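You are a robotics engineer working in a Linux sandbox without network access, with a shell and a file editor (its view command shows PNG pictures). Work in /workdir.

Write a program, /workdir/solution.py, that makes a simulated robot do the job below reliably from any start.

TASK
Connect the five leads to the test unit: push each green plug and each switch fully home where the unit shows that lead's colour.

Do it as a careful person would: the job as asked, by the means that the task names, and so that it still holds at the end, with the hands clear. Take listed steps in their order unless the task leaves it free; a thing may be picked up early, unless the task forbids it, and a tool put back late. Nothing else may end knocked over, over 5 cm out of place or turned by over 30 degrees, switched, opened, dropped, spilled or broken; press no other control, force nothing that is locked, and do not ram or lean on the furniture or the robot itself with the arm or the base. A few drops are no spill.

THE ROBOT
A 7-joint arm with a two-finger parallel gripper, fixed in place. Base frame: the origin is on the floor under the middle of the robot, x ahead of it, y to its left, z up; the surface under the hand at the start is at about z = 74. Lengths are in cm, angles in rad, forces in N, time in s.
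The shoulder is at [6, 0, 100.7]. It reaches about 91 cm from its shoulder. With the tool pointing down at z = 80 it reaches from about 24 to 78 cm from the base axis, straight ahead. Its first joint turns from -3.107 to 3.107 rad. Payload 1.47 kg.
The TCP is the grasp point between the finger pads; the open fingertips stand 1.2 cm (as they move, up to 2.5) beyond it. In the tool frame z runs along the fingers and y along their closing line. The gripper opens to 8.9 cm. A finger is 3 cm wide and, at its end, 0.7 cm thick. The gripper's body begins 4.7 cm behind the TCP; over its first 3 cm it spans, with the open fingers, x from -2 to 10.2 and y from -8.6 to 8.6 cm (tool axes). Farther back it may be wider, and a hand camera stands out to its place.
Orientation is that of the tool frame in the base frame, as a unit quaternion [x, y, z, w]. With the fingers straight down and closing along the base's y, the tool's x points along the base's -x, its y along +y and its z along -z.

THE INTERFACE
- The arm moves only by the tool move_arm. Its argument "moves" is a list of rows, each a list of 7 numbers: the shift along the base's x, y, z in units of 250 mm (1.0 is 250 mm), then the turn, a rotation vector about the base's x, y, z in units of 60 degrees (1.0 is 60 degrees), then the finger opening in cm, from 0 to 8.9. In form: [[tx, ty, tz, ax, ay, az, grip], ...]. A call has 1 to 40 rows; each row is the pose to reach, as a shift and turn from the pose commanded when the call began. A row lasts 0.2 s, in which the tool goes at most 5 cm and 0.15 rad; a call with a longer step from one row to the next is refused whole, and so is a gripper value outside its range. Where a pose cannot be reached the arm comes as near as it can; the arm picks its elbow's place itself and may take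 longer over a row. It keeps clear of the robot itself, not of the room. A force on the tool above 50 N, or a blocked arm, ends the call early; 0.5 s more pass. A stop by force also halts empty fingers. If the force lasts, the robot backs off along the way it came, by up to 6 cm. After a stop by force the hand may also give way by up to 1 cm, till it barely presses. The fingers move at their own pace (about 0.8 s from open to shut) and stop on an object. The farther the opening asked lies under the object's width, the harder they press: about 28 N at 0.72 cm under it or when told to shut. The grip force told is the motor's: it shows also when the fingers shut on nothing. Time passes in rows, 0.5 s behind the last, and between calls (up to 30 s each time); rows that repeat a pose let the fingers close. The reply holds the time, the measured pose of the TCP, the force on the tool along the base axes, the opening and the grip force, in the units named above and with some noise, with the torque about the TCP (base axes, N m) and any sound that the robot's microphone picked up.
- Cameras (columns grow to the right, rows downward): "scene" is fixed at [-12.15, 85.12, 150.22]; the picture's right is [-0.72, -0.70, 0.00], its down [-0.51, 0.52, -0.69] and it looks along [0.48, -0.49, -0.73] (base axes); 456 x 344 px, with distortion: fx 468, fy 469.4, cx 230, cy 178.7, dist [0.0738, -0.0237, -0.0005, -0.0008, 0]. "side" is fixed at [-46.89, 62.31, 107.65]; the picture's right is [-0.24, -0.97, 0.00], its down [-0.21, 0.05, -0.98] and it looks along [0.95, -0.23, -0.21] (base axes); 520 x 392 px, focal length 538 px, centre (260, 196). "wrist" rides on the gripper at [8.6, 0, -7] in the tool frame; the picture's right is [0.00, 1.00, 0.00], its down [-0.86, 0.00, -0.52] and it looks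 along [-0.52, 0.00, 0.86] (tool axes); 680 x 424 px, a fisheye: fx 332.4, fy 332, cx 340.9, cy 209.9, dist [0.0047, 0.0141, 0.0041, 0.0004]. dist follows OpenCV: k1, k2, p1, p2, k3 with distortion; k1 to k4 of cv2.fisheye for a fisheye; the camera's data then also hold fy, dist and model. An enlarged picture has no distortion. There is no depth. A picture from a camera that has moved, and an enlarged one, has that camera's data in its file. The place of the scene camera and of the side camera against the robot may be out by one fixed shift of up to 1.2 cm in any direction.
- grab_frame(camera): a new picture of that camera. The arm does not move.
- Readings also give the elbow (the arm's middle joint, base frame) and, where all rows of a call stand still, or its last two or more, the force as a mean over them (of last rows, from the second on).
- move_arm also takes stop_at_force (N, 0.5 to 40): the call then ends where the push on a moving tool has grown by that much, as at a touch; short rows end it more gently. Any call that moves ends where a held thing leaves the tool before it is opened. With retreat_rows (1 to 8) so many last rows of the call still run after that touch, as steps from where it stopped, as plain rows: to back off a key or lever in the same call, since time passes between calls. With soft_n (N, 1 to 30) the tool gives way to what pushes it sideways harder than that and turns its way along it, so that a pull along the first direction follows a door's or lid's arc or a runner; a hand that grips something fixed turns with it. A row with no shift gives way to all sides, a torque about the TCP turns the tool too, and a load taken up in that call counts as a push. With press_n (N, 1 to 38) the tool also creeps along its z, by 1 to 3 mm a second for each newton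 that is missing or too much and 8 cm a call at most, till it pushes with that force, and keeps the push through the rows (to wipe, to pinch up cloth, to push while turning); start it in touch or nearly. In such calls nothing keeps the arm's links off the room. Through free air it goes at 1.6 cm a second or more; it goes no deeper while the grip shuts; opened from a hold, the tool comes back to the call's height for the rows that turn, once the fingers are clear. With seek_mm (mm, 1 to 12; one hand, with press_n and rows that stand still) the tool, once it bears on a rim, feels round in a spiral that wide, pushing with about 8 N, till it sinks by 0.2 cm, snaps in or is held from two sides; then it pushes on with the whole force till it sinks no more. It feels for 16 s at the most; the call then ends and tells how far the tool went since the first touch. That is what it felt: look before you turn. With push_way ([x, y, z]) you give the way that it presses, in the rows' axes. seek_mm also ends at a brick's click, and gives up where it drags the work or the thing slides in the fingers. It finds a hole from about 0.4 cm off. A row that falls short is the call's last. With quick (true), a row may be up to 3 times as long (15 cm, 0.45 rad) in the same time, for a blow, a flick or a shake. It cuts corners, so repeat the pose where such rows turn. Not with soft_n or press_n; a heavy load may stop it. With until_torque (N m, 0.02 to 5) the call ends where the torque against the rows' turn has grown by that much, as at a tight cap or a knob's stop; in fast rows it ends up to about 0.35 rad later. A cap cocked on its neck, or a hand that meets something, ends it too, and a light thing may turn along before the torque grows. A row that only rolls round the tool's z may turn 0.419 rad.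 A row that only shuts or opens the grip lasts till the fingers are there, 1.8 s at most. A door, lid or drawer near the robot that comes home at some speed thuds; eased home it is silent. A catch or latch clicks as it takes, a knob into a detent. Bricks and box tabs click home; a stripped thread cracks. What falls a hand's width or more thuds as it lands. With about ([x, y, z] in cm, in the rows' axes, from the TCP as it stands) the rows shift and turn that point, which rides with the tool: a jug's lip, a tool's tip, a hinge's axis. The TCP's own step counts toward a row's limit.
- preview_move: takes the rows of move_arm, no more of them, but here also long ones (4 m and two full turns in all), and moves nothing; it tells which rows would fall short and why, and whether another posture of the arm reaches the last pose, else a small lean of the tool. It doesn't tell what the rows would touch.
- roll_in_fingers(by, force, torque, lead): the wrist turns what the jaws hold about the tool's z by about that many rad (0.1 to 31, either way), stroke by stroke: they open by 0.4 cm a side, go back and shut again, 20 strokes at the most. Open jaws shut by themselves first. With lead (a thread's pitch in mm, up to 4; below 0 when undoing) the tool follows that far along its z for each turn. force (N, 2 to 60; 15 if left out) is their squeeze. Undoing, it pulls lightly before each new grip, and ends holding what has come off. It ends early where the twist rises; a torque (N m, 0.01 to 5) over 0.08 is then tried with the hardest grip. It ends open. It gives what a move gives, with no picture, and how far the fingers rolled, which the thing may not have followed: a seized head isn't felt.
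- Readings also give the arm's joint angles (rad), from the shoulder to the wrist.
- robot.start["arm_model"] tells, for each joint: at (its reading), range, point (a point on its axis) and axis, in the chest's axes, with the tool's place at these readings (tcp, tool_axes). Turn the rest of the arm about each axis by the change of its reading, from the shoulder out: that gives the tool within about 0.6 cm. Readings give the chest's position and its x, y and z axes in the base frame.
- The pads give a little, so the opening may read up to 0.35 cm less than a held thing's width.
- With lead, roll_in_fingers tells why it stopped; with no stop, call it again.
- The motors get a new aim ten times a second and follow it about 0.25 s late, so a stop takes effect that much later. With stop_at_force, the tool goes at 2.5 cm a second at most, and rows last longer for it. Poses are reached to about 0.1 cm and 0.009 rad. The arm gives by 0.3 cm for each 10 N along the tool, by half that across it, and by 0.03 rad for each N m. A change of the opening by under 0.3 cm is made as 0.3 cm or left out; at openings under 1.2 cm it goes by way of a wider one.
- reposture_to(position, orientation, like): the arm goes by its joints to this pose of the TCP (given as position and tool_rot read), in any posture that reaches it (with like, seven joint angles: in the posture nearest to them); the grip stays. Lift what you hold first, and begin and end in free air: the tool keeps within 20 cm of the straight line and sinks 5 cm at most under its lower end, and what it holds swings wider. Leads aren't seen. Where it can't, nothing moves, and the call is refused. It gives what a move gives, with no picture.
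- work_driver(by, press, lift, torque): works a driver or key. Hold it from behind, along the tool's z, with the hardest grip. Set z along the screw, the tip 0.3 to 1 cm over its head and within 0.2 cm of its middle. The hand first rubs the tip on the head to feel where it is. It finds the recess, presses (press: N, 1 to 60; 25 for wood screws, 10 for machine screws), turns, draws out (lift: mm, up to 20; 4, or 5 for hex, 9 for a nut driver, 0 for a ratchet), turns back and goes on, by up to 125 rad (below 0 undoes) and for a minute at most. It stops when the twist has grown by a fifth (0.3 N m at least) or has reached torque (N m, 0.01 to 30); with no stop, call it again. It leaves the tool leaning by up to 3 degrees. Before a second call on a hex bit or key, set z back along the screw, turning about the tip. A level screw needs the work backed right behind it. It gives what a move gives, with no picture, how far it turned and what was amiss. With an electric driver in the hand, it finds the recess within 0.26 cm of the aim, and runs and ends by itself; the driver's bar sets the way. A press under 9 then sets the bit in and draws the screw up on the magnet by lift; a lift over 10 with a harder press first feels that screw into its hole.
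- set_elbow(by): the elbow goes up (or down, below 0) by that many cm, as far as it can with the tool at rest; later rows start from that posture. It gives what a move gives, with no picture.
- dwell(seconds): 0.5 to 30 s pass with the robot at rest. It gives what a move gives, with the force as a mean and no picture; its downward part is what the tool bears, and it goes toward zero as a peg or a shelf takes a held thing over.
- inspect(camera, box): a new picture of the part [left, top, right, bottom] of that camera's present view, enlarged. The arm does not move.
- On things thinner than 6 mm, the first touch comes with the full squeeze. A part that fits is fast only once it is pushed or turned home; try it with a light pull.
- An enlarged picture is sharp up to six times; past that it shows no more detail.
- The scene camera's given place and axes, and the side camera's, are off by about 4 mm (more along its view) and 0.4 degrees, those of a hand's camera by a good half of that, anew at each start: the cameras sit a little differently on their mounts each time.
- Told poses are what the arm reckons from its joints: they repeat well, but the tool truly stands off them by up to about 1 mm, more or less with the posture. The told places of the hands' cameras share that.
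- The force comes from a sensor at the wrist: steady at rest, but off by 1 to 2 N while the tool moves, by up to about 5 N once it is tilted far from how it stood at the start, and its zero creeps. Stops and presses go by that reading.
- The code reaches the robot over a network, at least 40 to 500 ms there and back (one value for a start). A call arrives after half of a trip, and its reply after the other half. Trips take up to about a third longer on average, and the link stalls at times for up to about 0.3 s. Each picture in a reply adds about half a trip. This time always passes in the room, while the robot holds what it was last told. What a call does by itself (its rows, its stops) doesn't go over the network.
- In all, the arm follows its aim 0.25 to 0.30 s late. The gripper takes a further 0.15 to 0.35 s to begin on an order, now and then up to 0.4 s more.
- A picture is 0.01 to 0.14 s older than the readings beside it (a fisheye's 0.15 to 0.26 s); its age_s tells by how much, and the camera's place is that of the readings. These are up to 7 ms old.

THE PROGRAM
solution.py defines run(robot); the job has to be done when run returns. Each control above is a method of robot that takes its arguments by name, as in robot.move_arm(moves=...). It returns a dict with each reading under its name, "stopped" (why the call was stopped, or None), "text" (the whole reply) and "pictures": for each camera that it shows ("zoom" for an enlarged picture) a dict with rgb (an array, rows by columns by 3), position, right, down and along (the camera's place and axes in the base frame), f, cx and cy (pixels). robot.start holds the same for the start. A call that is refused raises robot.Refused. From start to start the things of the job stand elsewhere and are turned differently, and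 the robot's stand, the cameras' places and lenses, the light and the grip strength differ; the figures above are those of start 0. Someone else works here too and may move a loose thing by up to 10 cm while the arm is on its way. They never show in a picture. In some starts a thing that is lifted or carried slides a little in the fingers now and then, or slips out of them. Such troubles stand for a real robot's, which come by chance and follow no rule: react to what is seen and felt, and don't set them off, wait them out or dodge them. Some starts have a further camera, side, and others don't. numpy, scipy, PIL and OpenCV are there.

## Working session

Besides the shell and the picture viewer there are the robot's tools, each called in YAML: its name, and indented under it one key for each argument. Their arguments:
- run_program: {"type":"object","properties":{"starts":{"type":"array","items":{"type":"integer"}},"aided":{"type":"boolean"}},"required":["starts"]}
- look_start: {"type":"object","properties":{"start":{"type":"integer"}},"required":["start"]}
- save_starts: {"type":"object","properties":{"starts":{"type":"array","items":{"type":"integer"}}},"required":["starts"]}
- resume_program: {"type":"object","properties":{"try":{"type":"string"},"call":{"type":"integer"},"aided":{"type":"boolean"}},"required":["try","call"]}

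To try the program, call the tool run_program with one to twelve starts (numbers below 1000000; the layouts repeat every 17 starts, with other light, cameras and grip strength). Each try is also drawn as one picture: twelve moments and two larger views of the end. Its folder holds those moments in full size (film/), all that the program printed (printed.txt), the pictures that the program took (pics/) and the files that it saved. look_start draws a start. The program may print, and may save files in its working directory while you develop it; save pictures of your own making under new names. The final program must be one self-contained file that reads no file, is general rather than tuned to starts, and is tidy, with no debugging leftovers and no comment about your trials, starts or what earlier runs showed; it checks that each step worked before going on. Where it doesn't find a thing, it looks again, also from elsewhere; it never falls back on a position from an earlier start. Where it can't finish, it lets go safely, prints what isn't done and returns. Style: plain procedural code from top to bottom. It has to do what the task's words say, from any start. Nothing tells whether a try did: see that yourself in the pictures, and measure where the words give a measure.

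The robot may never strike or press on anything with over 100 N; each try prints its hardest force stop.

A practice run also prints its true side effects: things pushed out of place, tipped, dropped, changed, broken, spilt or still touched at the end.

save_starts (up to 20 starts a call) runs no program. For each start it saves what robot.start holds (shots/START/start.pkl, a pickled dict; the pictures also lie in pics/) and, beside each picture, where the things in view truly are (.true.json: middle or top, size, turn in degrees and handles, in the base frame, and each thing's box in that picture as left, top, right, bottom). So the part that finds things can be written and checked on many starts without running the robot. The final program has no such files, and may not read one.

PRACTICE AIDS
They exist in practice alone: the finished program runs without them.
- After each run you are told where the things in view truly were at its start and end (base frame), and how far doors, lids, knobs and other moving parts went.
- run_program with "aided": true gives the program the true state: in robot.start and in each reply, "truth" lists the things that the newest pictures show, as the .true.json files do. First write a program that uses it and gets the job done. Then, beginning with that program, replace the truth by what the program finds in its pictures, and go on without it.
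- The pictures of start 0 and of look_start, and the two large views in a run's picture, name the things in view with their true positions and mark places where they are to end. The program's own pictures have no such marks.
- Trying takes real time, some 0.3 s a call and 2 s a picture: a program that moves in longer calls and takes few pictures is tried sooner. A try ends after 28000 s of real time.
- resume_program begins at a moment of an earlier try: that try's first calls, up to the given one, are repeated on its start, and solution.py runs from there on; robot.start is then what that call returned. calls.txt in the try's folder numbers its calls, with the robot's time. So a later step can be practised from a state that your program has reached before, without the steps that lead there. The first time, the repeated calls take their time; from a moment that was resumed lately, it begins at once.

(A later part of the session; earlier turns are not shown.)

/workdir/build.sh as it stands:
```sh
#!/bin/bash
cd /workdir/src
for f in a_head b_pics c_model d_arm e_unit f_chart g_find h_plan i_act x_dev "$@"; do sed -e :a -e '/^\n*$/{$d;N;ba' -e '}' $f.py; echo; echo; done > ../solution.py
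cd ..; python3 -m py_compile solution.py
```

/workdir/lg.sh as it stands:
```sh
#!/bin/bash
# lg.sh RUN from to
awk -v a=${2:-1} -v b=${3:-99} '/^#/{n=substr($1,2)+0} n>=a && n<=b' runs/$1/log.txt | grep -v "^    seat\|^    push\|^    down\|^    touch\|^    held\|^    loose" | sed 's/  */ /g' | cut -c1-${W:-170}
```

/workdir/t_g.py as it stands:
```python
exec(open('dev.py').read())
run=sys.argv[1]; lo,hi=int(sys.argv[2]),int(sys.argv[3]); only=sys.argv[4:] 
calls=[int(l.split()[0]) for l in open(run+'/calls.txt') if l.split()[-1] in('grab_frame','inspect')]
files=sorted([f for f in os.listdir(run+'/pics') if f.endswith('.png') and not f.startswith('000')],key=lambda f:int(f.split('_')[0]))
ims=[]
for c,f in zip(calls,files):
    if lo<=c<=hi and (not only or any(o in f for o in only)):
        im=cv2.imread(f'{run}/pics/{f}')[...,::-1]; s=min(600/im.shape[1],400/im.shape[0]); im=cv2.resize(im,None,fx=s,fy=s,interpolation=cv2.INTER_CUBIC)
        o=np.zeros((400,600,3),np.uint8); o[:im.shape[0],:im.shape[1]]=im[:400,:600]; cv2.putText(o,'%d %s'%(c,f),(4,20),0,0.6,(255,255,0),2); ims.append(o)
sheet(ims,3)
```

View /workdir/runs/019_start55/film.png

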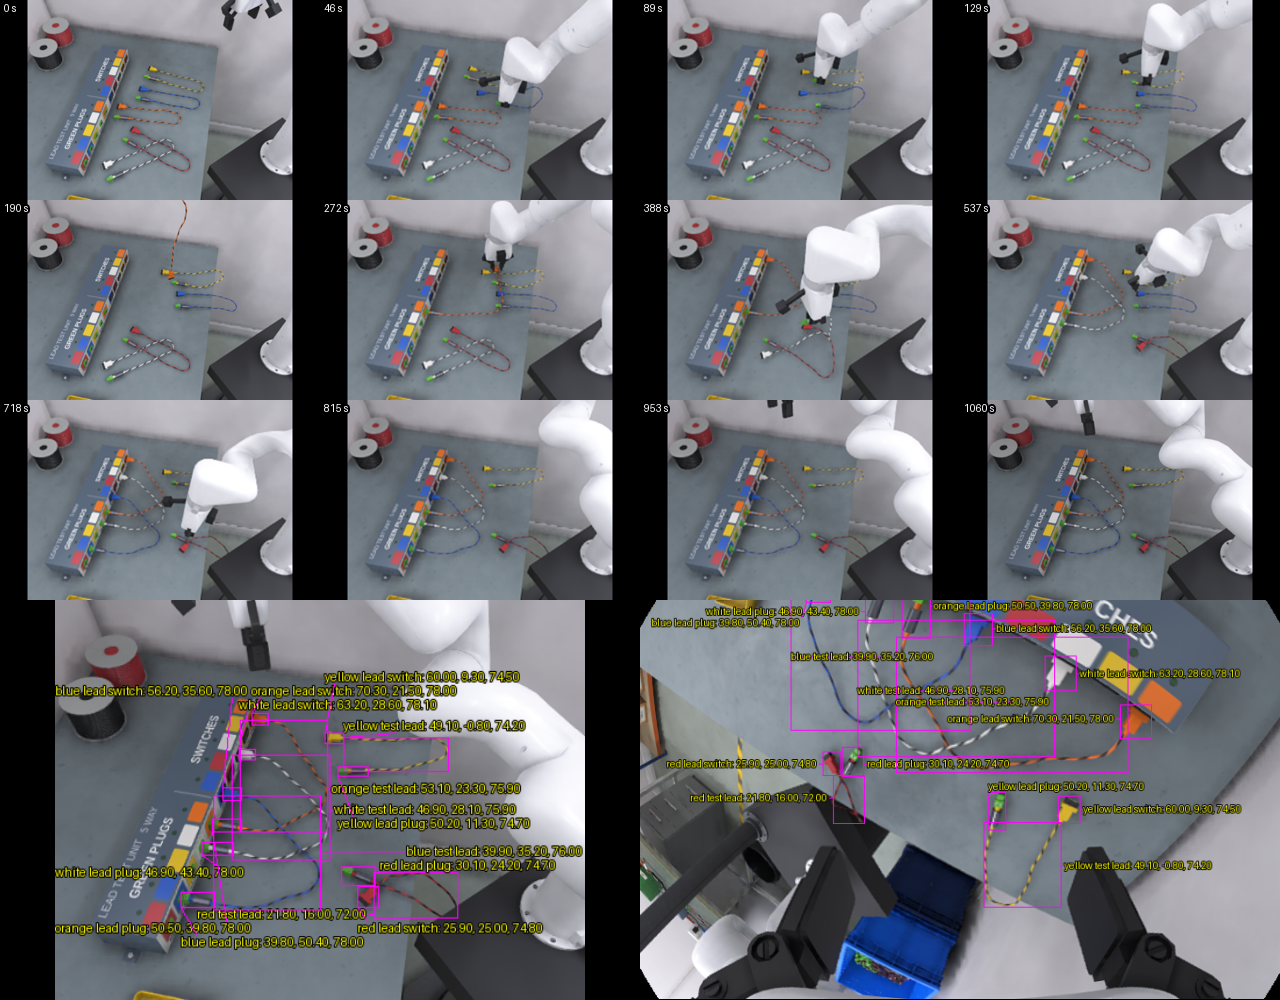

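```bash
cd /workdir && W=200 ./lg.sh 019_start56 1 99 | awk '/Rs|^#|Rp|!!|lean/' | tail -75 | cut -c1-150; cat > src/x_say.py <<'E'
def run(robot):
    print(robot.start['text'])
E
./build.sh x_say
```

```text
#1 call 11 t 15 in: | lost: []
#2 call 32 t 60 in: | lost: []
#3 call 51 t 98 in: | lost: []
#4 call 72 t 135 in: | lost: []
#5 call 93 t 171 in: | lost: []
#6 call 114 t 209 in: | lost: []
#7 call 135 t 245 in: | lost: []
 Rp score 0.97 share 1.0 [-6.92 11.88 -3.34] [ 2.49 0.31 -0.01]
 CONNECT Rp call 138 behind 3.6 clutter 0.0
#8 call 190 t 366 in: Rp 0.76 | lost: []
 Rs score 0.97 share 0.93 [-26.1 -7.18 -3.35] [-102.14 -3.94 1.23]
 CONNECT Rs call 193 behind 3.45 clutter 0.03
#9 call 210 t 403 in: Rp 0.76 | lost: []
 Rs score 0.97 share 0.94 [-26.1 -7.2 -3.36] [-102.15 -3.67 1.16]
 CONNECT Rs call 213 behind 3.45 clutter 0.06
#10 call 230 t 440 in: Rp 0.75 | lost: []
 Rs score 0.98 share 0.94 [-26.11 -7.2 -3.35] [-102.22 -3.91 0.98]
 DRAW Rs call 233 behind 3.45 clutter 0.11 to [-20.56 9.93] -107.95
#11 call 250 t 477 in: Rp 0.76 | lost: []
 Rs score 0.97 share 0.93 [-26.1 -7.19 -3.37] [-102.17 -3.82 1.05]
 DRAW Rs call 253 behind 3.45 clutter 0.32 to [-22.5 1.06] -113.63
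#12 call 270 t 514 in: Rp 0.77 | lost: []
 Rs score 0.98 share 0.97 [-26.1 -7.2 -3.36] [-102.11 -3.57 1.16]
 DRAW Rs call 273 behind 6.95 clutter 0.47 to [-19.61 13.26] -108.79
#13 call 290 t 552 in: Rp 0.77 | lost: []
 Rs score 0.98 share 0.96 [-26.11 -7.19 -3.34] [-102.11 -3.82 1.44]
 DRAW Rs call 293 behind 10.45 clutter 0.35 to [-27.73 17.43] -81.21
#14 call 310 t 589 in: Rp 0.77 | lost: []
 Rs score 0.99 share 0.96 [-26.11 -7.2 -3.36] [-102.11 -3.63 1.23]
 DRAW Rs call 313 behind 3.45 clutter 0.53 to [-23.97 -0.53] -107.84
#15 call 330 t 625 in: Rp 0.75 | lost: []
 Rs score 0.97 share 0.96 [-26.1 -7.2 -3.35] [-102.12 -3.54 1.39]
 DRAW Rs call 333 behind 10.45 clutter 0.53 to [-28.28 18.35] -80.12
#16 call 350 t 662 in: Rp 0.78 | lost: []
 Rs score 0.98 share 0.93 [-26.1 -7.21 -3.35] [-102.11 -3.73 1.22]
 DRAW Rs call 353 behind 8.95 clutter 0.48 to [-18.63 14.97] -111.09
#17 call 370 t 699 in: Rp 0.82 | lost: []
 Rs score 0.97 share 0.96 [-26.08 -7.17 -3.29] [-102.16 -4.6 1.22]
 DRAW Rs call 373 behind 5.45 clutter 0.65 to [-23.68 1.5 ] -106.74
#18 call 390 t 736 in: Rp 0.78 | lost: []
#19 call 445 t 850 in: Rp 0.81 Bp 0.81 | lost: []
#20 call 467 t 895 in: Rp 0.78 Bp 0.77 | lost: []
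#21 call 490 t 937 in: Rp 0.76 Bp 0.75 | lost: []
#22 call 528 t 1003 in: Rp 0.76 Bp 0.74 Bs 0.84 | lost: []
#23 call 548 t 1038 in: Rp 0.78 Bp 0.74 Bs 0.85 | lost: []
#24 call 602 t 1154 in: Rp 0.76 Bp 0.74 Yp 0.75 Bs 0.84 | lost: []
#25 call 640 t 1209 in: Rp 0.76 Bp 0.73 Yp 0.73 Bs 0.84 Ys 0.80 | lost: []
#26 call 691 t 1323 in: Rp 0.75 Bp 0.73 Yp 0.73 Op 0.78 Bs 0.85 Ys 0.83 | lost: []
#27 call 730 t 1381 in: Rp 0.73 Bp 0.71 Yp 0.71 Op 0.78 Bs 0.85 Ys 0.82 Os 0.83 | lost: []
#28 call 749 t 1414 in: Rp 0.73 Bp 0.72 Yp 0.72 Op 0.79 Bs 0.86 Ys 0.83 Os 0.83 | lost: []
#29 call 802 t 1544 in: Rp 0.78 Bp 0.76 Yp 0.76 Wp 0.79 Op 0.78 Bs 0.85 Ys 0.82 Os 0.84 | lost: []
#30 call 841 t 1602 in: Rp 0.79 Bp 0.77 Yp 0.77 Wp 0.74 Op 0.74 Bs 0.82 Ws 0.83 Ys 0.81 Os 0.82 | lost: []
```

resume_program:
  try: "019_start55"
  call: 409

```text
start 55: the program ran to its end; ended at 779 s after 0 calls; force stops 0; side effects: pair yellow plug is still touched; pair red is still touched; picture: runs/020_start55/film.png
truly, at the start (base frame, cm): white test lead middle [31.1, 36.9, 74.4]; white lead plug middle [30.1, 49.3, 74.7], turned -7.0 degrees; white lead switch middle [35.2, 49.7, 74.5], turned -7.0 degrees; red test lead middle [28.2, 31.9, 74.3]; red lead plug middle [37.9, 39.7, 74.7], turned -63.0 degrees; red lead switch middle [41.1, 35.7, 74.5], turned -63.0 degrees; orange test lead middle [42.9, 26.2, 74.3]; orange lead plug middle [48.7, 37.2, 74.7], turned -40.0 degrees; orange lead switch middle [53.2, 34.8, 74.5], turned -40.0 degrees; blue test lead middle [44.8, 15.8, 74.3]; blue lead plug middle [51.6, 26.2, 74.7], turned -45.0 degrees; blue lead switch middle [55.9, 23.4, 74.5], turned -45.0 degrees; yellow test lead middle [51.1, 8.4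, 74.3]; yellow lead plug middle [59.2, 17.9, 74.7], turned -53.0 degrees; yellow lead switch middle [63.1, 14.5, 74.5], turned -53.0 degrees
truly, at the end (base frame, cm): white test lead middle [46.9, 28.1, 75.9]; white lead plug middle [46.9, 43.4, 78.0], turned -45.0 degrees; white lead switch middle [63.2, 28.6, 78.1], turned -45.0 degrees; red test lead middle [21.8, 16.0, 72.0]; red lead plug middle [30.1, 24.2, 74.7], turned -58.0 degrees; red lead switch middle [25.9, 25.0, 74.8], turned 13.0 degrees; orange test lead middle [53.1, 23.3, 75.9]; orange lead plug middle [50.5, 39.8, 78.0], turned -44.0 degrees; orange lead switch middle [70.3, 21.5, 78.0], turned -45.0 degrees; blue test lead middle [39.9, 35.2, 76.0]; blue lead plug middle [39.8, 50.4, 78.0], turned -45.0 degrees; blue lead switch middle [56.2, 35.6, 78.0], turned -45.0 degrees; yellow test lead middle [59.0, 7.3, 102.3]; yellow lead plug middle [52.5, 12.3, 120.5], turned 58.0 degrees; yellow lead switch middle [60.1, 8.3, 79.8], turned -112.0 degrees
time_s: 778.7
position: [53.08, 11.89, 122.65]
tool_rot: [0.276, 0.961, 0.006, -0.029]
wrist_force: [0.4, 0.0, -1.0]
torque: [0.01, 0.07, 0.0]
gripper_width: 1.41
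grip_force: 27.9
joint angles: [0.236, 0.813, 0.106, -0.08, -0.058, 2.452, -2.316]
elbow: [30.1, 6.31, 116.99]
out of reach, approached as far as the arm can: row 7 (row 7: joint 4 at its end (1 is at the shoulder); short by 0.8 cm and 0.0 rad)
joints allow a turn about the tool's z of: [5.236, -0.698]
chest position: [0.01, 0.0, 100.7]
chest axes: [[1.0, 0.0, 0.0], [0.0, 1.0, 0.0], [0.0, 0.0, 1.0]]
```

```bash
cd /workdir && awk '/^#8 /,/^#13 /' runs/019_start56/log.txt | grep -v "seat\|loose" | cut -c1-170; sed -n 190,203p runs/019_start56/calls.txt; python3 t_g.py runs/019_start56 186 196; cat t_fk.py | head -40
```

```text
#8 call 190 t 366 in: Rp 0.76 | lost: []
   Rs score 0.97 share 0.93 [-26.1   -7.18  -3.35] [-102.14   -3.94    1.23]
    CONNECT Rs call 193 behind 3.45 clutter 0.03
    down 383.5 [-25.34  -9.02   6.4 ] F [0.2, 0.0, 0.3] w 2.6 
    straighten [-0.65  1.6   1.89  1.93 -1.62  1.62  0.48] [-0.46  0.37  1.    2.03 -0.37  0.64 -0.05] 0.04
    straighten [-0.13  0.26  1.01  2.13 -0.43  0.6   0.37] [ 0.93  0.14 -0.08  2.15 -0.02  0.56  0.08] 0.05
#9 call 210 t 403 in: Rp 0.76 | lost: []
   Rs score 0.97 share 0.94 [-26.1   -7.2   -3.36] [-102.15   -3.67    1.16]
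    CONNECT Rs call 213 behind 3.45 clutter 0.06
    down 420.8 [-25.36  -9.04   6.27] F [0.0, -0.1, 0.2] w 2.6 
    straighten [-0.65  1.61  1.9   1.94 -1.63  1.63  0.48] [-0.51  0.41  1.06  2.03 -0.43  0.65 -0.02] 0.05
    straighten [-0.17  0.29  1.06  2.13 -0.47  0.62  0.39] [ 0.75  0.14  0.1   2.15 -0.06  0.55  0.11] 0.03
#10 call 230 t 440 in: Rp 0.75 | lost: []
   Rs score 0.98 share 0.94 [-26.11  -7.2   -3.35] [-102.22   -3.91    0.98]
    DRAW Rs call 233 behind 3.45 clutter 0.11 to [-20.56   9.93] -107.95
    down 457.8 [-25.35  -9.12   6.33] F [0.1, -0.1, 0.3] w 2.6 
    straighten [-0.65  1.6   1.89  1.94 -1.62  1.61  0.48] [-0.51  0.41  1.06  2.03 -0.43  0.65 -0.02] 0.07
    straighten [-0.17  0.28  1.06  2.13 -0.47  0.61  0.39] [ 0.74  0.14  0.11  2.15 -0.07  0.55  0.11] 0.06
#11 call 250 t 477 in: Rp 0.76 | lost: []
   Rs score 0.97 share 0.93 [-26.1   -7.19  -3.37] [-102.17   -3.82    1.05]
    DRAW Rs call 253 behind 3.45 clutter 0.32 to [-22.5    1.06] -113.63
    down 494.6 [-25.36  -9.1    6.34] F [0.1, -0.2, 0.2] w 2.64 
    straighten [-0.66  1.59  1.89  1.94 -1.62  1.61  0.49] [-0.5   0.39  1.04  2.04 -0.41  0.64 -0.02] 0.02
    straighten [-0.16  0.28  1.04  2.13 -0.45  0.61  0.39] [ 0.75  0.14  0.1   2.15 -0.07  0.55  0.12] 0.06
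#12 call 270 t 514 in: Rp 0.77 | lost: []
   Rs score 0.98 share 0.97 [-26.1   -7.2   -3.36] [-102.11   -3.57    1.16]
    DRAW Rs call 273 behind 6.95 clutter 0.47 to [-19.61  13.26] -108.79
    down 531.2 [-24.81  -6.23   6.21] F [0.1, 0.2, 0.2] w 1.48 
    straighten [-0.64  1.65  1.93  1.94 -1.66  1.66  0.48] [-0.49  0.39  1.03  2.03 -0.4   0.65 -0.04] 0.07
    straighten [-0.15  0.27  1.03  2.13 -0.45  0.61  0.38] [ 0.75  0.14  0.1   2.15 -0.07  0.56  0.12] 0.06
#13 call 290 t 552 in: Rp 0.77 | lost: []
190 366.1 s grab_frame
191 374.0 s move_arm
192 374.1 s grab_frame
193 374.5 s inspect
194 379.2 s move_arm
195 380.0 s move_arm
196 380.9 s move_arm
197 381.7 s move_arm
198 382.5 s move_arm
199 383.5 s move_arm
200 385.1 s move_arm
201 385.9 s move_arm
202 391.7 s move_arm
203 394.4 s move_arm
exec(open('dev.py').read())
m=pickle.load(open('shots/0/start.pkl','rb'))['arm_model']
def fk(q):
    T=np.eye(4)
    for a,p,ax,v in zip(m['at'],m['point'],m['axis'],q):
        R=Rotation.from_rotvec(np.array(ax)/np.linalg.norm(ax)*(v-a)).as_matrix(); M=np.eye(4); M[:3,:3]=R; M[:3,3]=p-R@p; T=T@M
    return apply(T,m['tcp'])
for a,b in (([0.87,0.68,-0.57,1.43,0.43,1.09,-0.56],[0.45,0.61,0.01,1.45,0.02,1.03,-0.33]),
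            ([0.79,-0.4,-1.,1.3,-0.32,2.08,-2.32],[-0.02,-0.17,-0.54,1.32,-0.06,2.02,-2.58]),
            ([1.38,-0.88,-0.49,1.74,-0.38,2.14,-1.18],[0.1,-0.6,0,1.77,0,2.0,-1.9]),
            ([0.49,-0.48,-0.93,2.61,-0.47,0.6,-0.07],[-0.19,-0.31,-0.23,2.62,0.09,0.55,-0.48]),
            ([1.43,-0.42,-1.76,2.17,-0.52,0.89,-0.04],[-0.36,0.1,-0.06,2.19,0.04,0.81,-0.45])):
    P=np.array([fk(np.array(a)*(1-t)+np.array(b)*t) for t in np.linspace(0,1,5)]); print(P-P[0])
```

View /workdir/tmp/a.png

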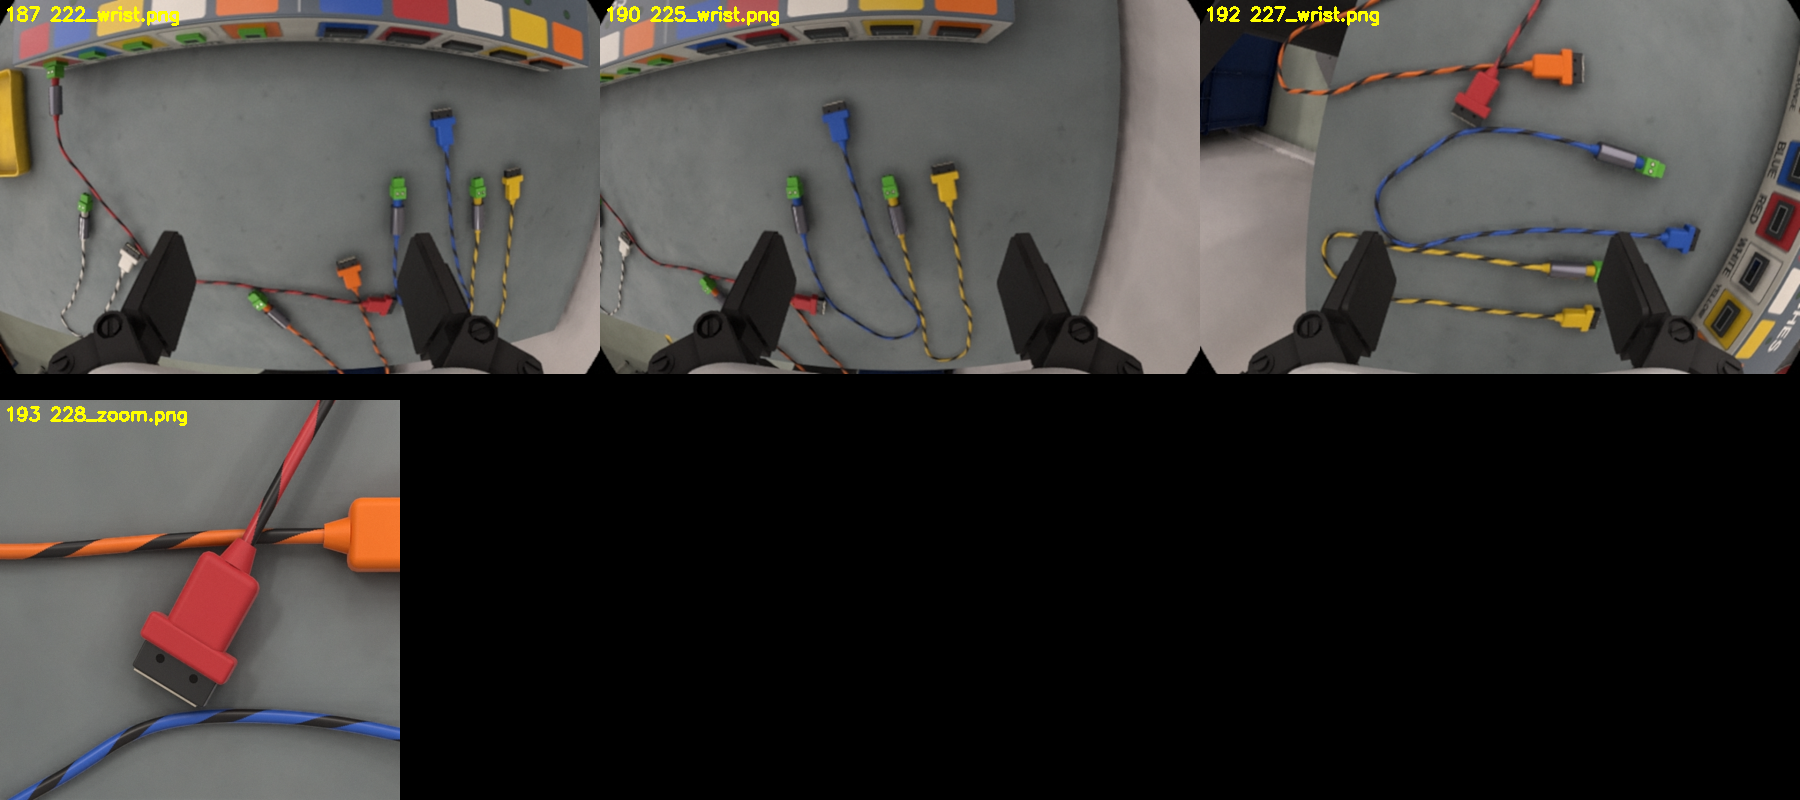

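```bash
cd /workdir && ./lg.sh 019_start57 1 99 | grep -v "straighten\|grip " | cut -c1-130 | tail -62; python3 t_r.py runs/019_start57
```

```text
#13 call 356 t 698 in: Rp 0.82 Bp 0.83 Rs 0.84 | lost: []
 Bs score 1.0 share 1.0 [-19.99 -9.08 -3.5 ] [-82.27 0.13 0.35]
 CONNECT Bs call 359 behind 3.45 clutter 0.0
#14 call 397 t 765 in: Rp 0.85 Bp 0.86 Bs 0.85 Rs 0.82 | lost: []
 order wyo 0.0
 Wp score 0.95 share 0.99 [-13.32 25.8 -3.3 ] [-28.18 -0.13 0.34]
 CONNECT Wp call 401 behind 3.6 clutter 0.0
 LIFT (-26 -10 115°) (-27 1 82°) (-22 11 50°) (-17 14 33°) (-12 16 17°)
#15 call 456 t 901 in: Rp 0.82 Bp 0.83 Wp 0.83 Bs 0.86 Rs 0.84 | lost: []
 Ws score 0.99 share 0.99 [-24.09 -10.09 -3.55] [-79.36 0.66 0.11]
 CONNECT Ws call 459 behind 3.45 clutter 0.0
#16 call 497 t 967 in: Rp 0.81 Bp 0.81 Wp 0.83 Bs 0.80 Rs 0.84 Ws 0.87 | lost: []
 order yo 0.0
 Yp score 1.0 share 1.0 [ -9.79 -20.69 -3.3 ] [ 1.22 0.02 -0.13]
 CONNECT Yp call 501 behind 3.6 clutter 0.0
 LIFT (-15 -19 103°) (-16 -8 92°) (-15 3 80°) (-14 8 74°) (-12 14 69°)
#17 call 553 t 1084 in: Rp 0.82 Bp 0.81 Yp 0.79 Wp 0.80 Bs 0.85 Rs 0.81 Ws 0.85 | lost: []
 Ys score 1.0 share 0.99 [-14.33 -17.44 -3.44] [-72.67 -0.07 -0.17]
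 CONNECT Ys call 557 behind 3.45 clutter 0.0
#18 call 595 t 1146 in: Rp 0.83 Bp 0.83 Yp 0.81 Wp 0.82 Bs 0.84 Rs 0.82 Ws 0.85 Ys 0.81 | lost: []
 order o 0.0
 Op score 0.88 share 0.85 [-22.23 8.07 -3.3 ] [14.13 0.43 -1.14]
 DRAW Op call 599 behind 5.6 clutter 0.0 to [-28.14 8.18] -7.68
 !! stopped 1168.6 [-25.81 7.56 -0.26] F [4.1, 1.2, 0.3] w 1.44 4: the force on the tool changed by as m
#19 call 617 t 1185 in: Rp 0.84 Bp 0.79 Yp 0.80 Wp 0.79 Bs 0.84 Rs 0.83 Ws 0.85 Ys 0.80 | lost: []
 order o 1.0
 Op score 0.88 share 0.96 [-22.88 7.96 -3.31] [11.17 -0.01 0.02]
 DRAW Op call 620 behind 6.6 clutter 0.0 to [-28.87 9.97] -40.4
 !! stopped 1205.6 [-26.82 7.28 -0.4 ] F [3.8, 1.1, 0.1] w 1.41 4: the force on the tool changed by as m
#20 call 639 t 1221 in: Rp 0.84 Bp 0.80 Yp 0.82 Wp 0.80 Bs 0.84 Rs 0.83 Ws 0.85 Ys 0.79 | lost: []
 order o 2.0
 Op score 0.86 share 0.94 [-23. 7.94 -3.3 ] [11.55 0.02 0.02]
 CONNECT Op call 642 behind 3.6 clutter 0.03
#21 call 657 t 1250 in: Rp 0.80 Bp 0.75 Yp 0.78 Wp 0.80 Bs 0.85 Rs 0.84 Ws 0.85 Ys 0.81 | lost: []
 order o 3.0
 Os score 0.83 share 0.95 [-21.29 4.82 -3.49] [28.76 -0.24 -0.77]
 DRAW Os call 660 behind 4.45 clutter 0.0 to [-27.08 0.91] 34.7
#22 call 678 t 1290 in: Rp 0.85 Bp 0.79 Yp 0.83 Wp 0.82 Bs 0.82 Rs 0.82 Ws 0.87 Ys 0.82 | lost: []
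 order o 3.0
 Op score 0.86 share 0.95 [-22.87 7.93 -3.3 ] [11.09 -0.05 0.62]
 DRAW Op call 681 behind 8.1 clutter 0.0 to [-29.64 12.56] -66.83
 !! stopped 1313.0 [-28.5 10.01 0.15] F [0.2, 1.3, -0.4] w 0.23 8: the force on the tool changed by as m
#23 call 700 t 1329 in: Rp 0.82 Bp 0.77 Yp 0.80 Wp 0.80 Bs 0.81 Rs 0.82 Ws 0.86 Ys 0.81 | lost: []
 order o 4.0
 Op score 0.99 share 1.0 [-23.91 7.36 -3.31] [-25.04 0.17 -0.96]
 DRAW Op call 704 behind 6.6 clutter 0.0 to [-29.3 11.6] -47.96
#24 call 721 t 1365 in: Rp 0.82 Bp 0.76 Yp 0.78 Wp 0.79 Bs 0.80 Rs 0.82 Ws 0.86 Ys 0.82 | lost: []
 order o 5.0
#25 call 731 t 1382 in: Rp 0.82 Bp 0.76 Yp 0.78 Wp 0.79 Bs 0.80 Rs 0.83 Ws 0.87 Ys 0.79 | lost: []
 order o 6.0
 Os score 1.0 share 0.98 [-23.24 3.28 -3.49] [ 0.37 -0.2 -0.91]
 DRAW Os call 734 behind 6.45 clutter 0.0 to [-27.69 -3.63] 78.08
#26 call 752 t 1421 in: Rp 0.82 Bp 0.76 Yp 0.79 Wp 0.80 Bs 0.79 Rs 0.84 Ws 0.86 Ys 0.81 | lost: ['Op']
#27 call 770 t 1445 in: Rp 0.82 Bp 0.77 Yp 0.79 Wp 0.81 Bs 0.80 Rs 0.82 Ws 0.89 Ys 0.78 | lost: []
 order o 6.0
 Op score 1.0 share 0.91 [-26.49 8.6 -3.31] [30.26 0.03 0.4 ]
 CONNECT Op call 773 behind 3.6 clutter 0.0
 LIFT (-25 -25 103°) (-25 -14 80°) (-20 -4 57°) (-16 0 46°) (-12 4 34°)
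#28 call 826 t 1573 in: Rp 0.84 Bp 0.79 Yp 0.81 Wp 0.80 Op 0.82 Bs 0.80 Rs 0.83 Ws 0.83 Ys 0.81 | lost: []
 Os score 1.0 share 1.0 [-21.95 -24.8 -3.46] [-77.59 -0.14 0.07]
 CONNECT Os call 829 behind 3.45 clutter 0.0
#29 call 864 t 1634 in: Rp 0.85 Bp 0.79 Yp 0.81 Wp 0.82 Op 0.83 Bs 0.83 Rs 0.84 Ws 0.86 Ys 0.82 Os 0.84 | lost: []
```

View /workdir/tmp/a.png

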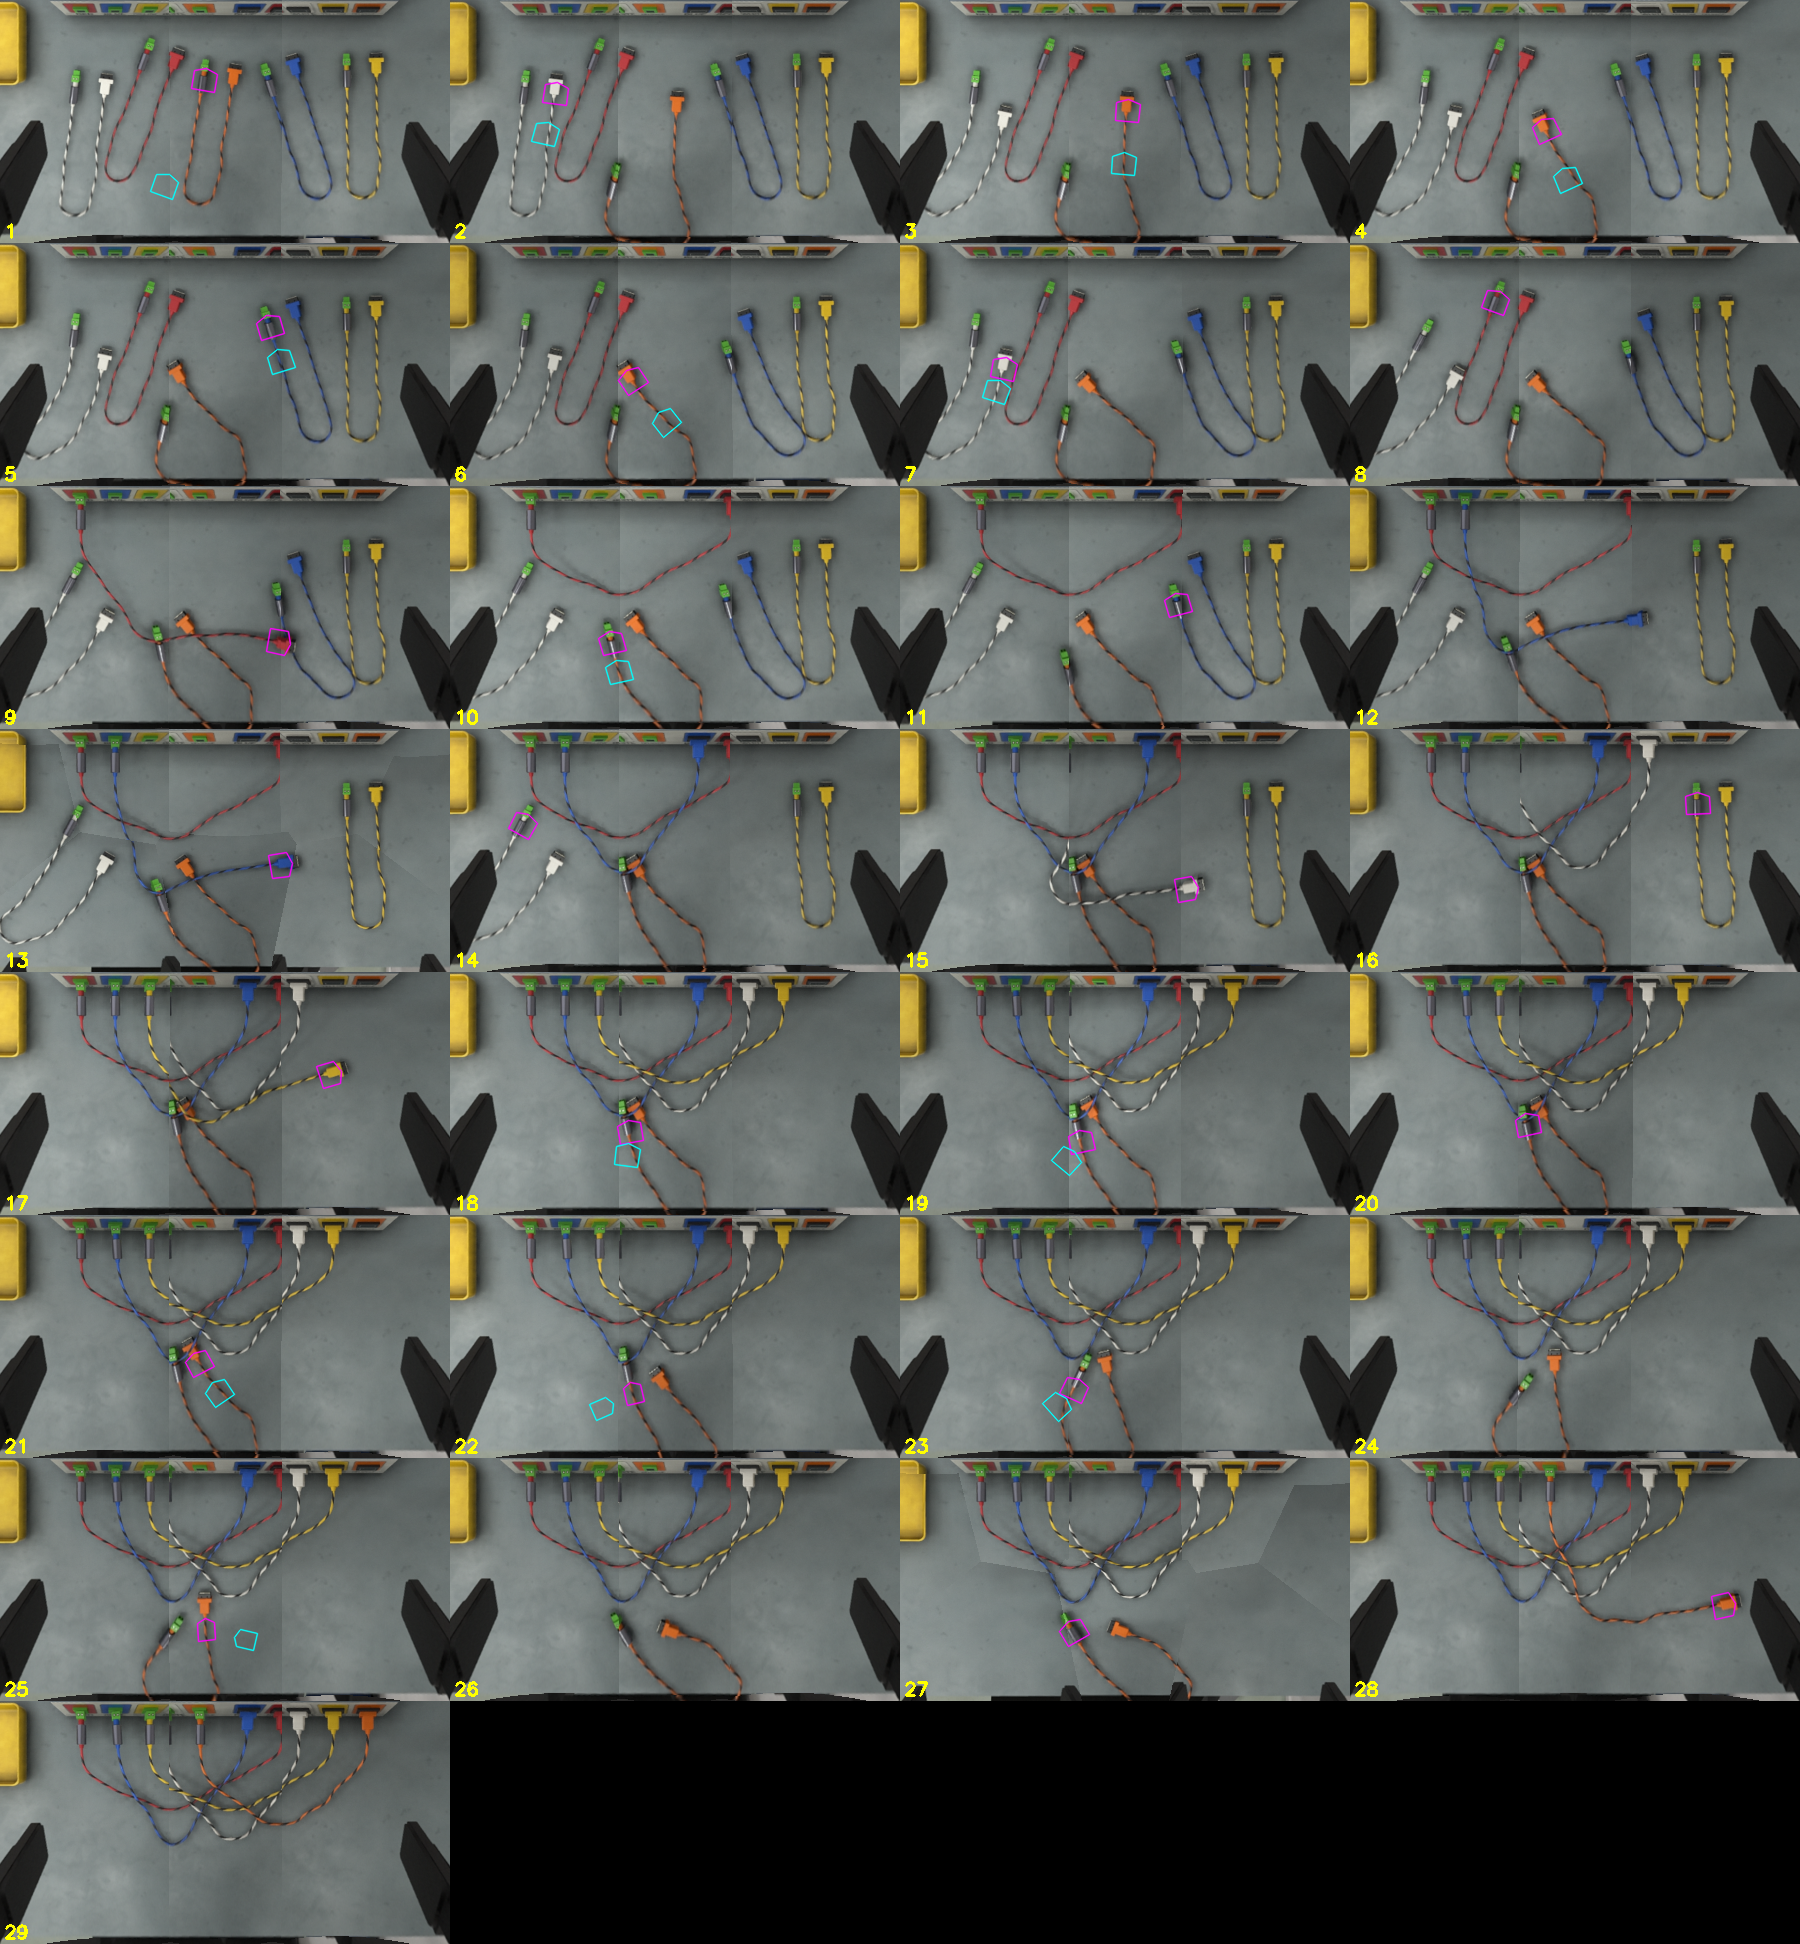

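```bash
cd /workdir && cat > sm.sh <<'E'
#!/bin/bash
# sm.sh RUNNUMBER : one line of events per start
python3 - "$@" <<'P'
import sys,glob,re
for f in sorted(sum((glob.glob('runs/%s*/log.txt'%a) for a in sys.argv[1:]),[]),key=lambda f:(f[5:8],int(f.split('start')[1].split('/')[0]))):
    out=[];n=0
    for l in open(f):
        t=l.split()
        if l.startswith('#'):
            n=int(t[0][1:]); lost=re.search(r'lost: \[(.*)\]',l).group(1).replace("'",'').replace(', ','')
            if lost: out.append('%d:lost(%s)'%(n,lost))
        elif t[0]=='CONNECT': out.append(t[1])
        elif t[0]=='DRAW': out.append('d'+t[1])
        elif t[0]=='!!': out.append('%d:!%s'%(n,t[1] if t[1]=='stopped' else ' '.join(t[2:5])))
        elif t[0] in('leaning','PROUD'): out.append('%d:%s'%(n,t[0]))
        elif t[0]=='push' and ' S)' not in l: out.append('%d:nosnap'%n)
        elif t[0]=='held' and float(t[1])<0.75: out.append('%d:held%s'%(n,t[1]))
        elif len(t)>4 and t[1]=='score':
            a=[float(x) for x in re.findall(r'-?\d+\.?\d*',l.split('] [')[1])]
            if float(t[4])<0.7 or abs(a[1])>15 or abs(a[2])>20: out.append('%d:(%s s%s p%.0f r%.0f)'%(n,t[0],t[4],a[1],a[2]))
    print(f.split('/')[1][:3],f.split('start')[1].split('/')[0],'[%d]'%n,' '.join(out)[:700])
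P
E
chmod +x sm.sh; ./sm.sh 019
```

```text
019 51 [18] dBp dYp dBs Op Os dRs dRs dBs dRs Wp Ws Rp Rs Bp Bs Yp Ys
019 52 [18] dBp dOp dOp dWs dWp dRp Rp 7:!stopped in row Rs dWs Bp Bs Yp Ys Op Os Wp Ws
019 53 [17] dOp dWs dBp dWp dOs Rp Rs dWs Bp Bs Yp Ys Op Os Wp Ws
019 54 [18] dBp dBs dYp Op Os dWs dWs dWs dWp Rp Rs Wp Ws Bp Bs Yp Ys
019 55 [30] dBp dYp dBs Op Os dRs Wp Ws Bp Bs dRp Yp 12:!heard: thud 13:lost(RpBpYpWpOpRsYs) 14:lost(RpBpYpWpOpRsYs) 15:lost(RpBpYpWpOpRsYs) 16:lost(RpBpYpWpOpRsYs) 17:lost(RpBpYpWpOpRsYs) 18:lost(RpBpYpWpOpRsYs) 19:lost(RpBpYpWpOpRsYs) 20:lost(RpBpYpWpOpRsYs) 21:lost(RpBpYpWpOpRsYs) 22:lost(RpBpYpWpOpRsYs) 23:lost(RpBpYpWpOpRsYs) 24:lost(RpBpYpWpRsYs) 24:PROUD 25:lost(RpBpYpWpRsYs) 26:lost(RpBpYpWpRsYs) 27:lost(RpBpYpWpOpRsYs) 28:lost(RpBpYpOpRsYs) 28:PROUD 29:lost(RpBpYpRsYs) 30:lost(RpBpYpRsYs)
019 56 [30] dOp dWs dBp dWp dOs dWs Rp Rs Rs dRs dRs dRs dRs dRs dRs dRs dRs Bp dBs dBs Bs dOs Yp Ys Op Os dWp Wp Ws
019 57 [29] dOp dWs dOs dOs dBp dOs dWs Rp Rs dOp Bp 12:lost(Op) Bs Wp Ws Yp Ys dOp 18:!stopped dOp 19:!stopped Op dOs dOp 22:!stopped dOp dOs 26:lost(Op) Op Os
019 58 [17] dOp dWs dOs dWp dBp dWs Rp Rs Bp Bs Yp Ys Op Os Wp Ws
019 59 [20] dOp dWs dBp dWp dOs dWs Rp Rs dOp dOp dBp Bp Bs Yp Ys Op Os Wp Ws
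019 60 [21] dOp 2:(Op s0.32 p-1 r-4) 2:(Op s0.36 p-38 r41) dOp dWs dWs Rp Rs dBp 8:lost(Os) Yp 10:lost(Os) Ys 12:lost(Os) dBp dBs Op Os Wp Ws Bp Bs
019 61 [16] dBs dBp dYp Op Os dWs dWp Rp Rs Bp Bs Wp Ws Yp Ys
019 62 [17] dOs dOp dWs dBp Rp 6:(Rs s0.99 p-17 r-0) dRs Rs dOp Bp Bs Yp Ys Op Os Wp Ws
```

```bash
cd /workdir && ./lg.sh 019_start52 7 7; ./lg.sh 019_start60 1 3; python3 t_g.py runs/019_start60 30 44; cp tmp/a.png tmp/b.png; python3 t_r.py runs/019_start60 2 8 10 12
```

```text
#7 call 146 t 298 in: | lost: []
 order rbyow 2.04
 straighten [ 0.07 -0.57 -0.66 2.84 -0.18 0.78 -1.42] [-0.4 -0.47 -0.14 2.84 0.21 0.78 -1.72] 0.04
 Rp score 0.96 share 0.96 [-25.08 1.46 -3.33] [56.9 0.2 0.43]
 CONNECT Rp call 150 behind 3.6 clutter 0.06
 grip 323.1 [-25.15 1.37 -0.7 ] F [0.3, 0.2, 0.0] w 1.32 
 LIFT (-14 -7 138°) (-20 3 109°) (-20 14 80°) (-18 19 66°) (-15 24 52°)
 !! 193 stopped in row 2: the held thing left the tool; the commanded pose is now the measured one
#1 call 11 t 19 in: | lost: []
 order rbyow 11.19 Bp 6 Op 10 Ws 6 Os 9
 Op score 1.0 share 0.99 [-11.22 1.24 -3.28] [24.91 -0.05 -0.15]
 DRAW Op call 14 behind 3.6 clutter 0.0 to [-24.84 -2.02] 13.45
 grip 45.2 [-11.26 1.13 -1.16] F [0.2, 0.0, 0.4] w 1.4 
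#2 call 32 t 68 in: | lost: []
 order rbyow 11.46 Bp 6 Op 10 Ws 6 Os 9
 Op score 0.61 share 0.32 [-9.77 -5.8 -3.28] [-29.55 -1.25 -4.14]
 Op score 0.61 share 0.36 [-9.29 -5.71 -1.36] [-30.1 -38.06 40.95]
 DRAW Op call 37 behind 14.6 clutter 0.02 to [-27.63 -21.59] 57.28
 grip 102.7 [-19.64 -9.1 -1.34] F [-0.2, -0.4, 0.2] w 0.28 
#3 call 56 t 126 in: | lost: []
 order rbyow 3.19 Ws 6
 Ws score 0.98 share 0.99 [-7.09 23.6 -3.48] [-31.28 0.64 -0.55]
 DRAW Ws call 59 behind 3.45 clutter 0.0 to [-13.85 27.88] -32.22
 grip 148.0 [-7.15 23.7 -1.11] F [-0.1, -0.2, 0.2] w 1.6 
```

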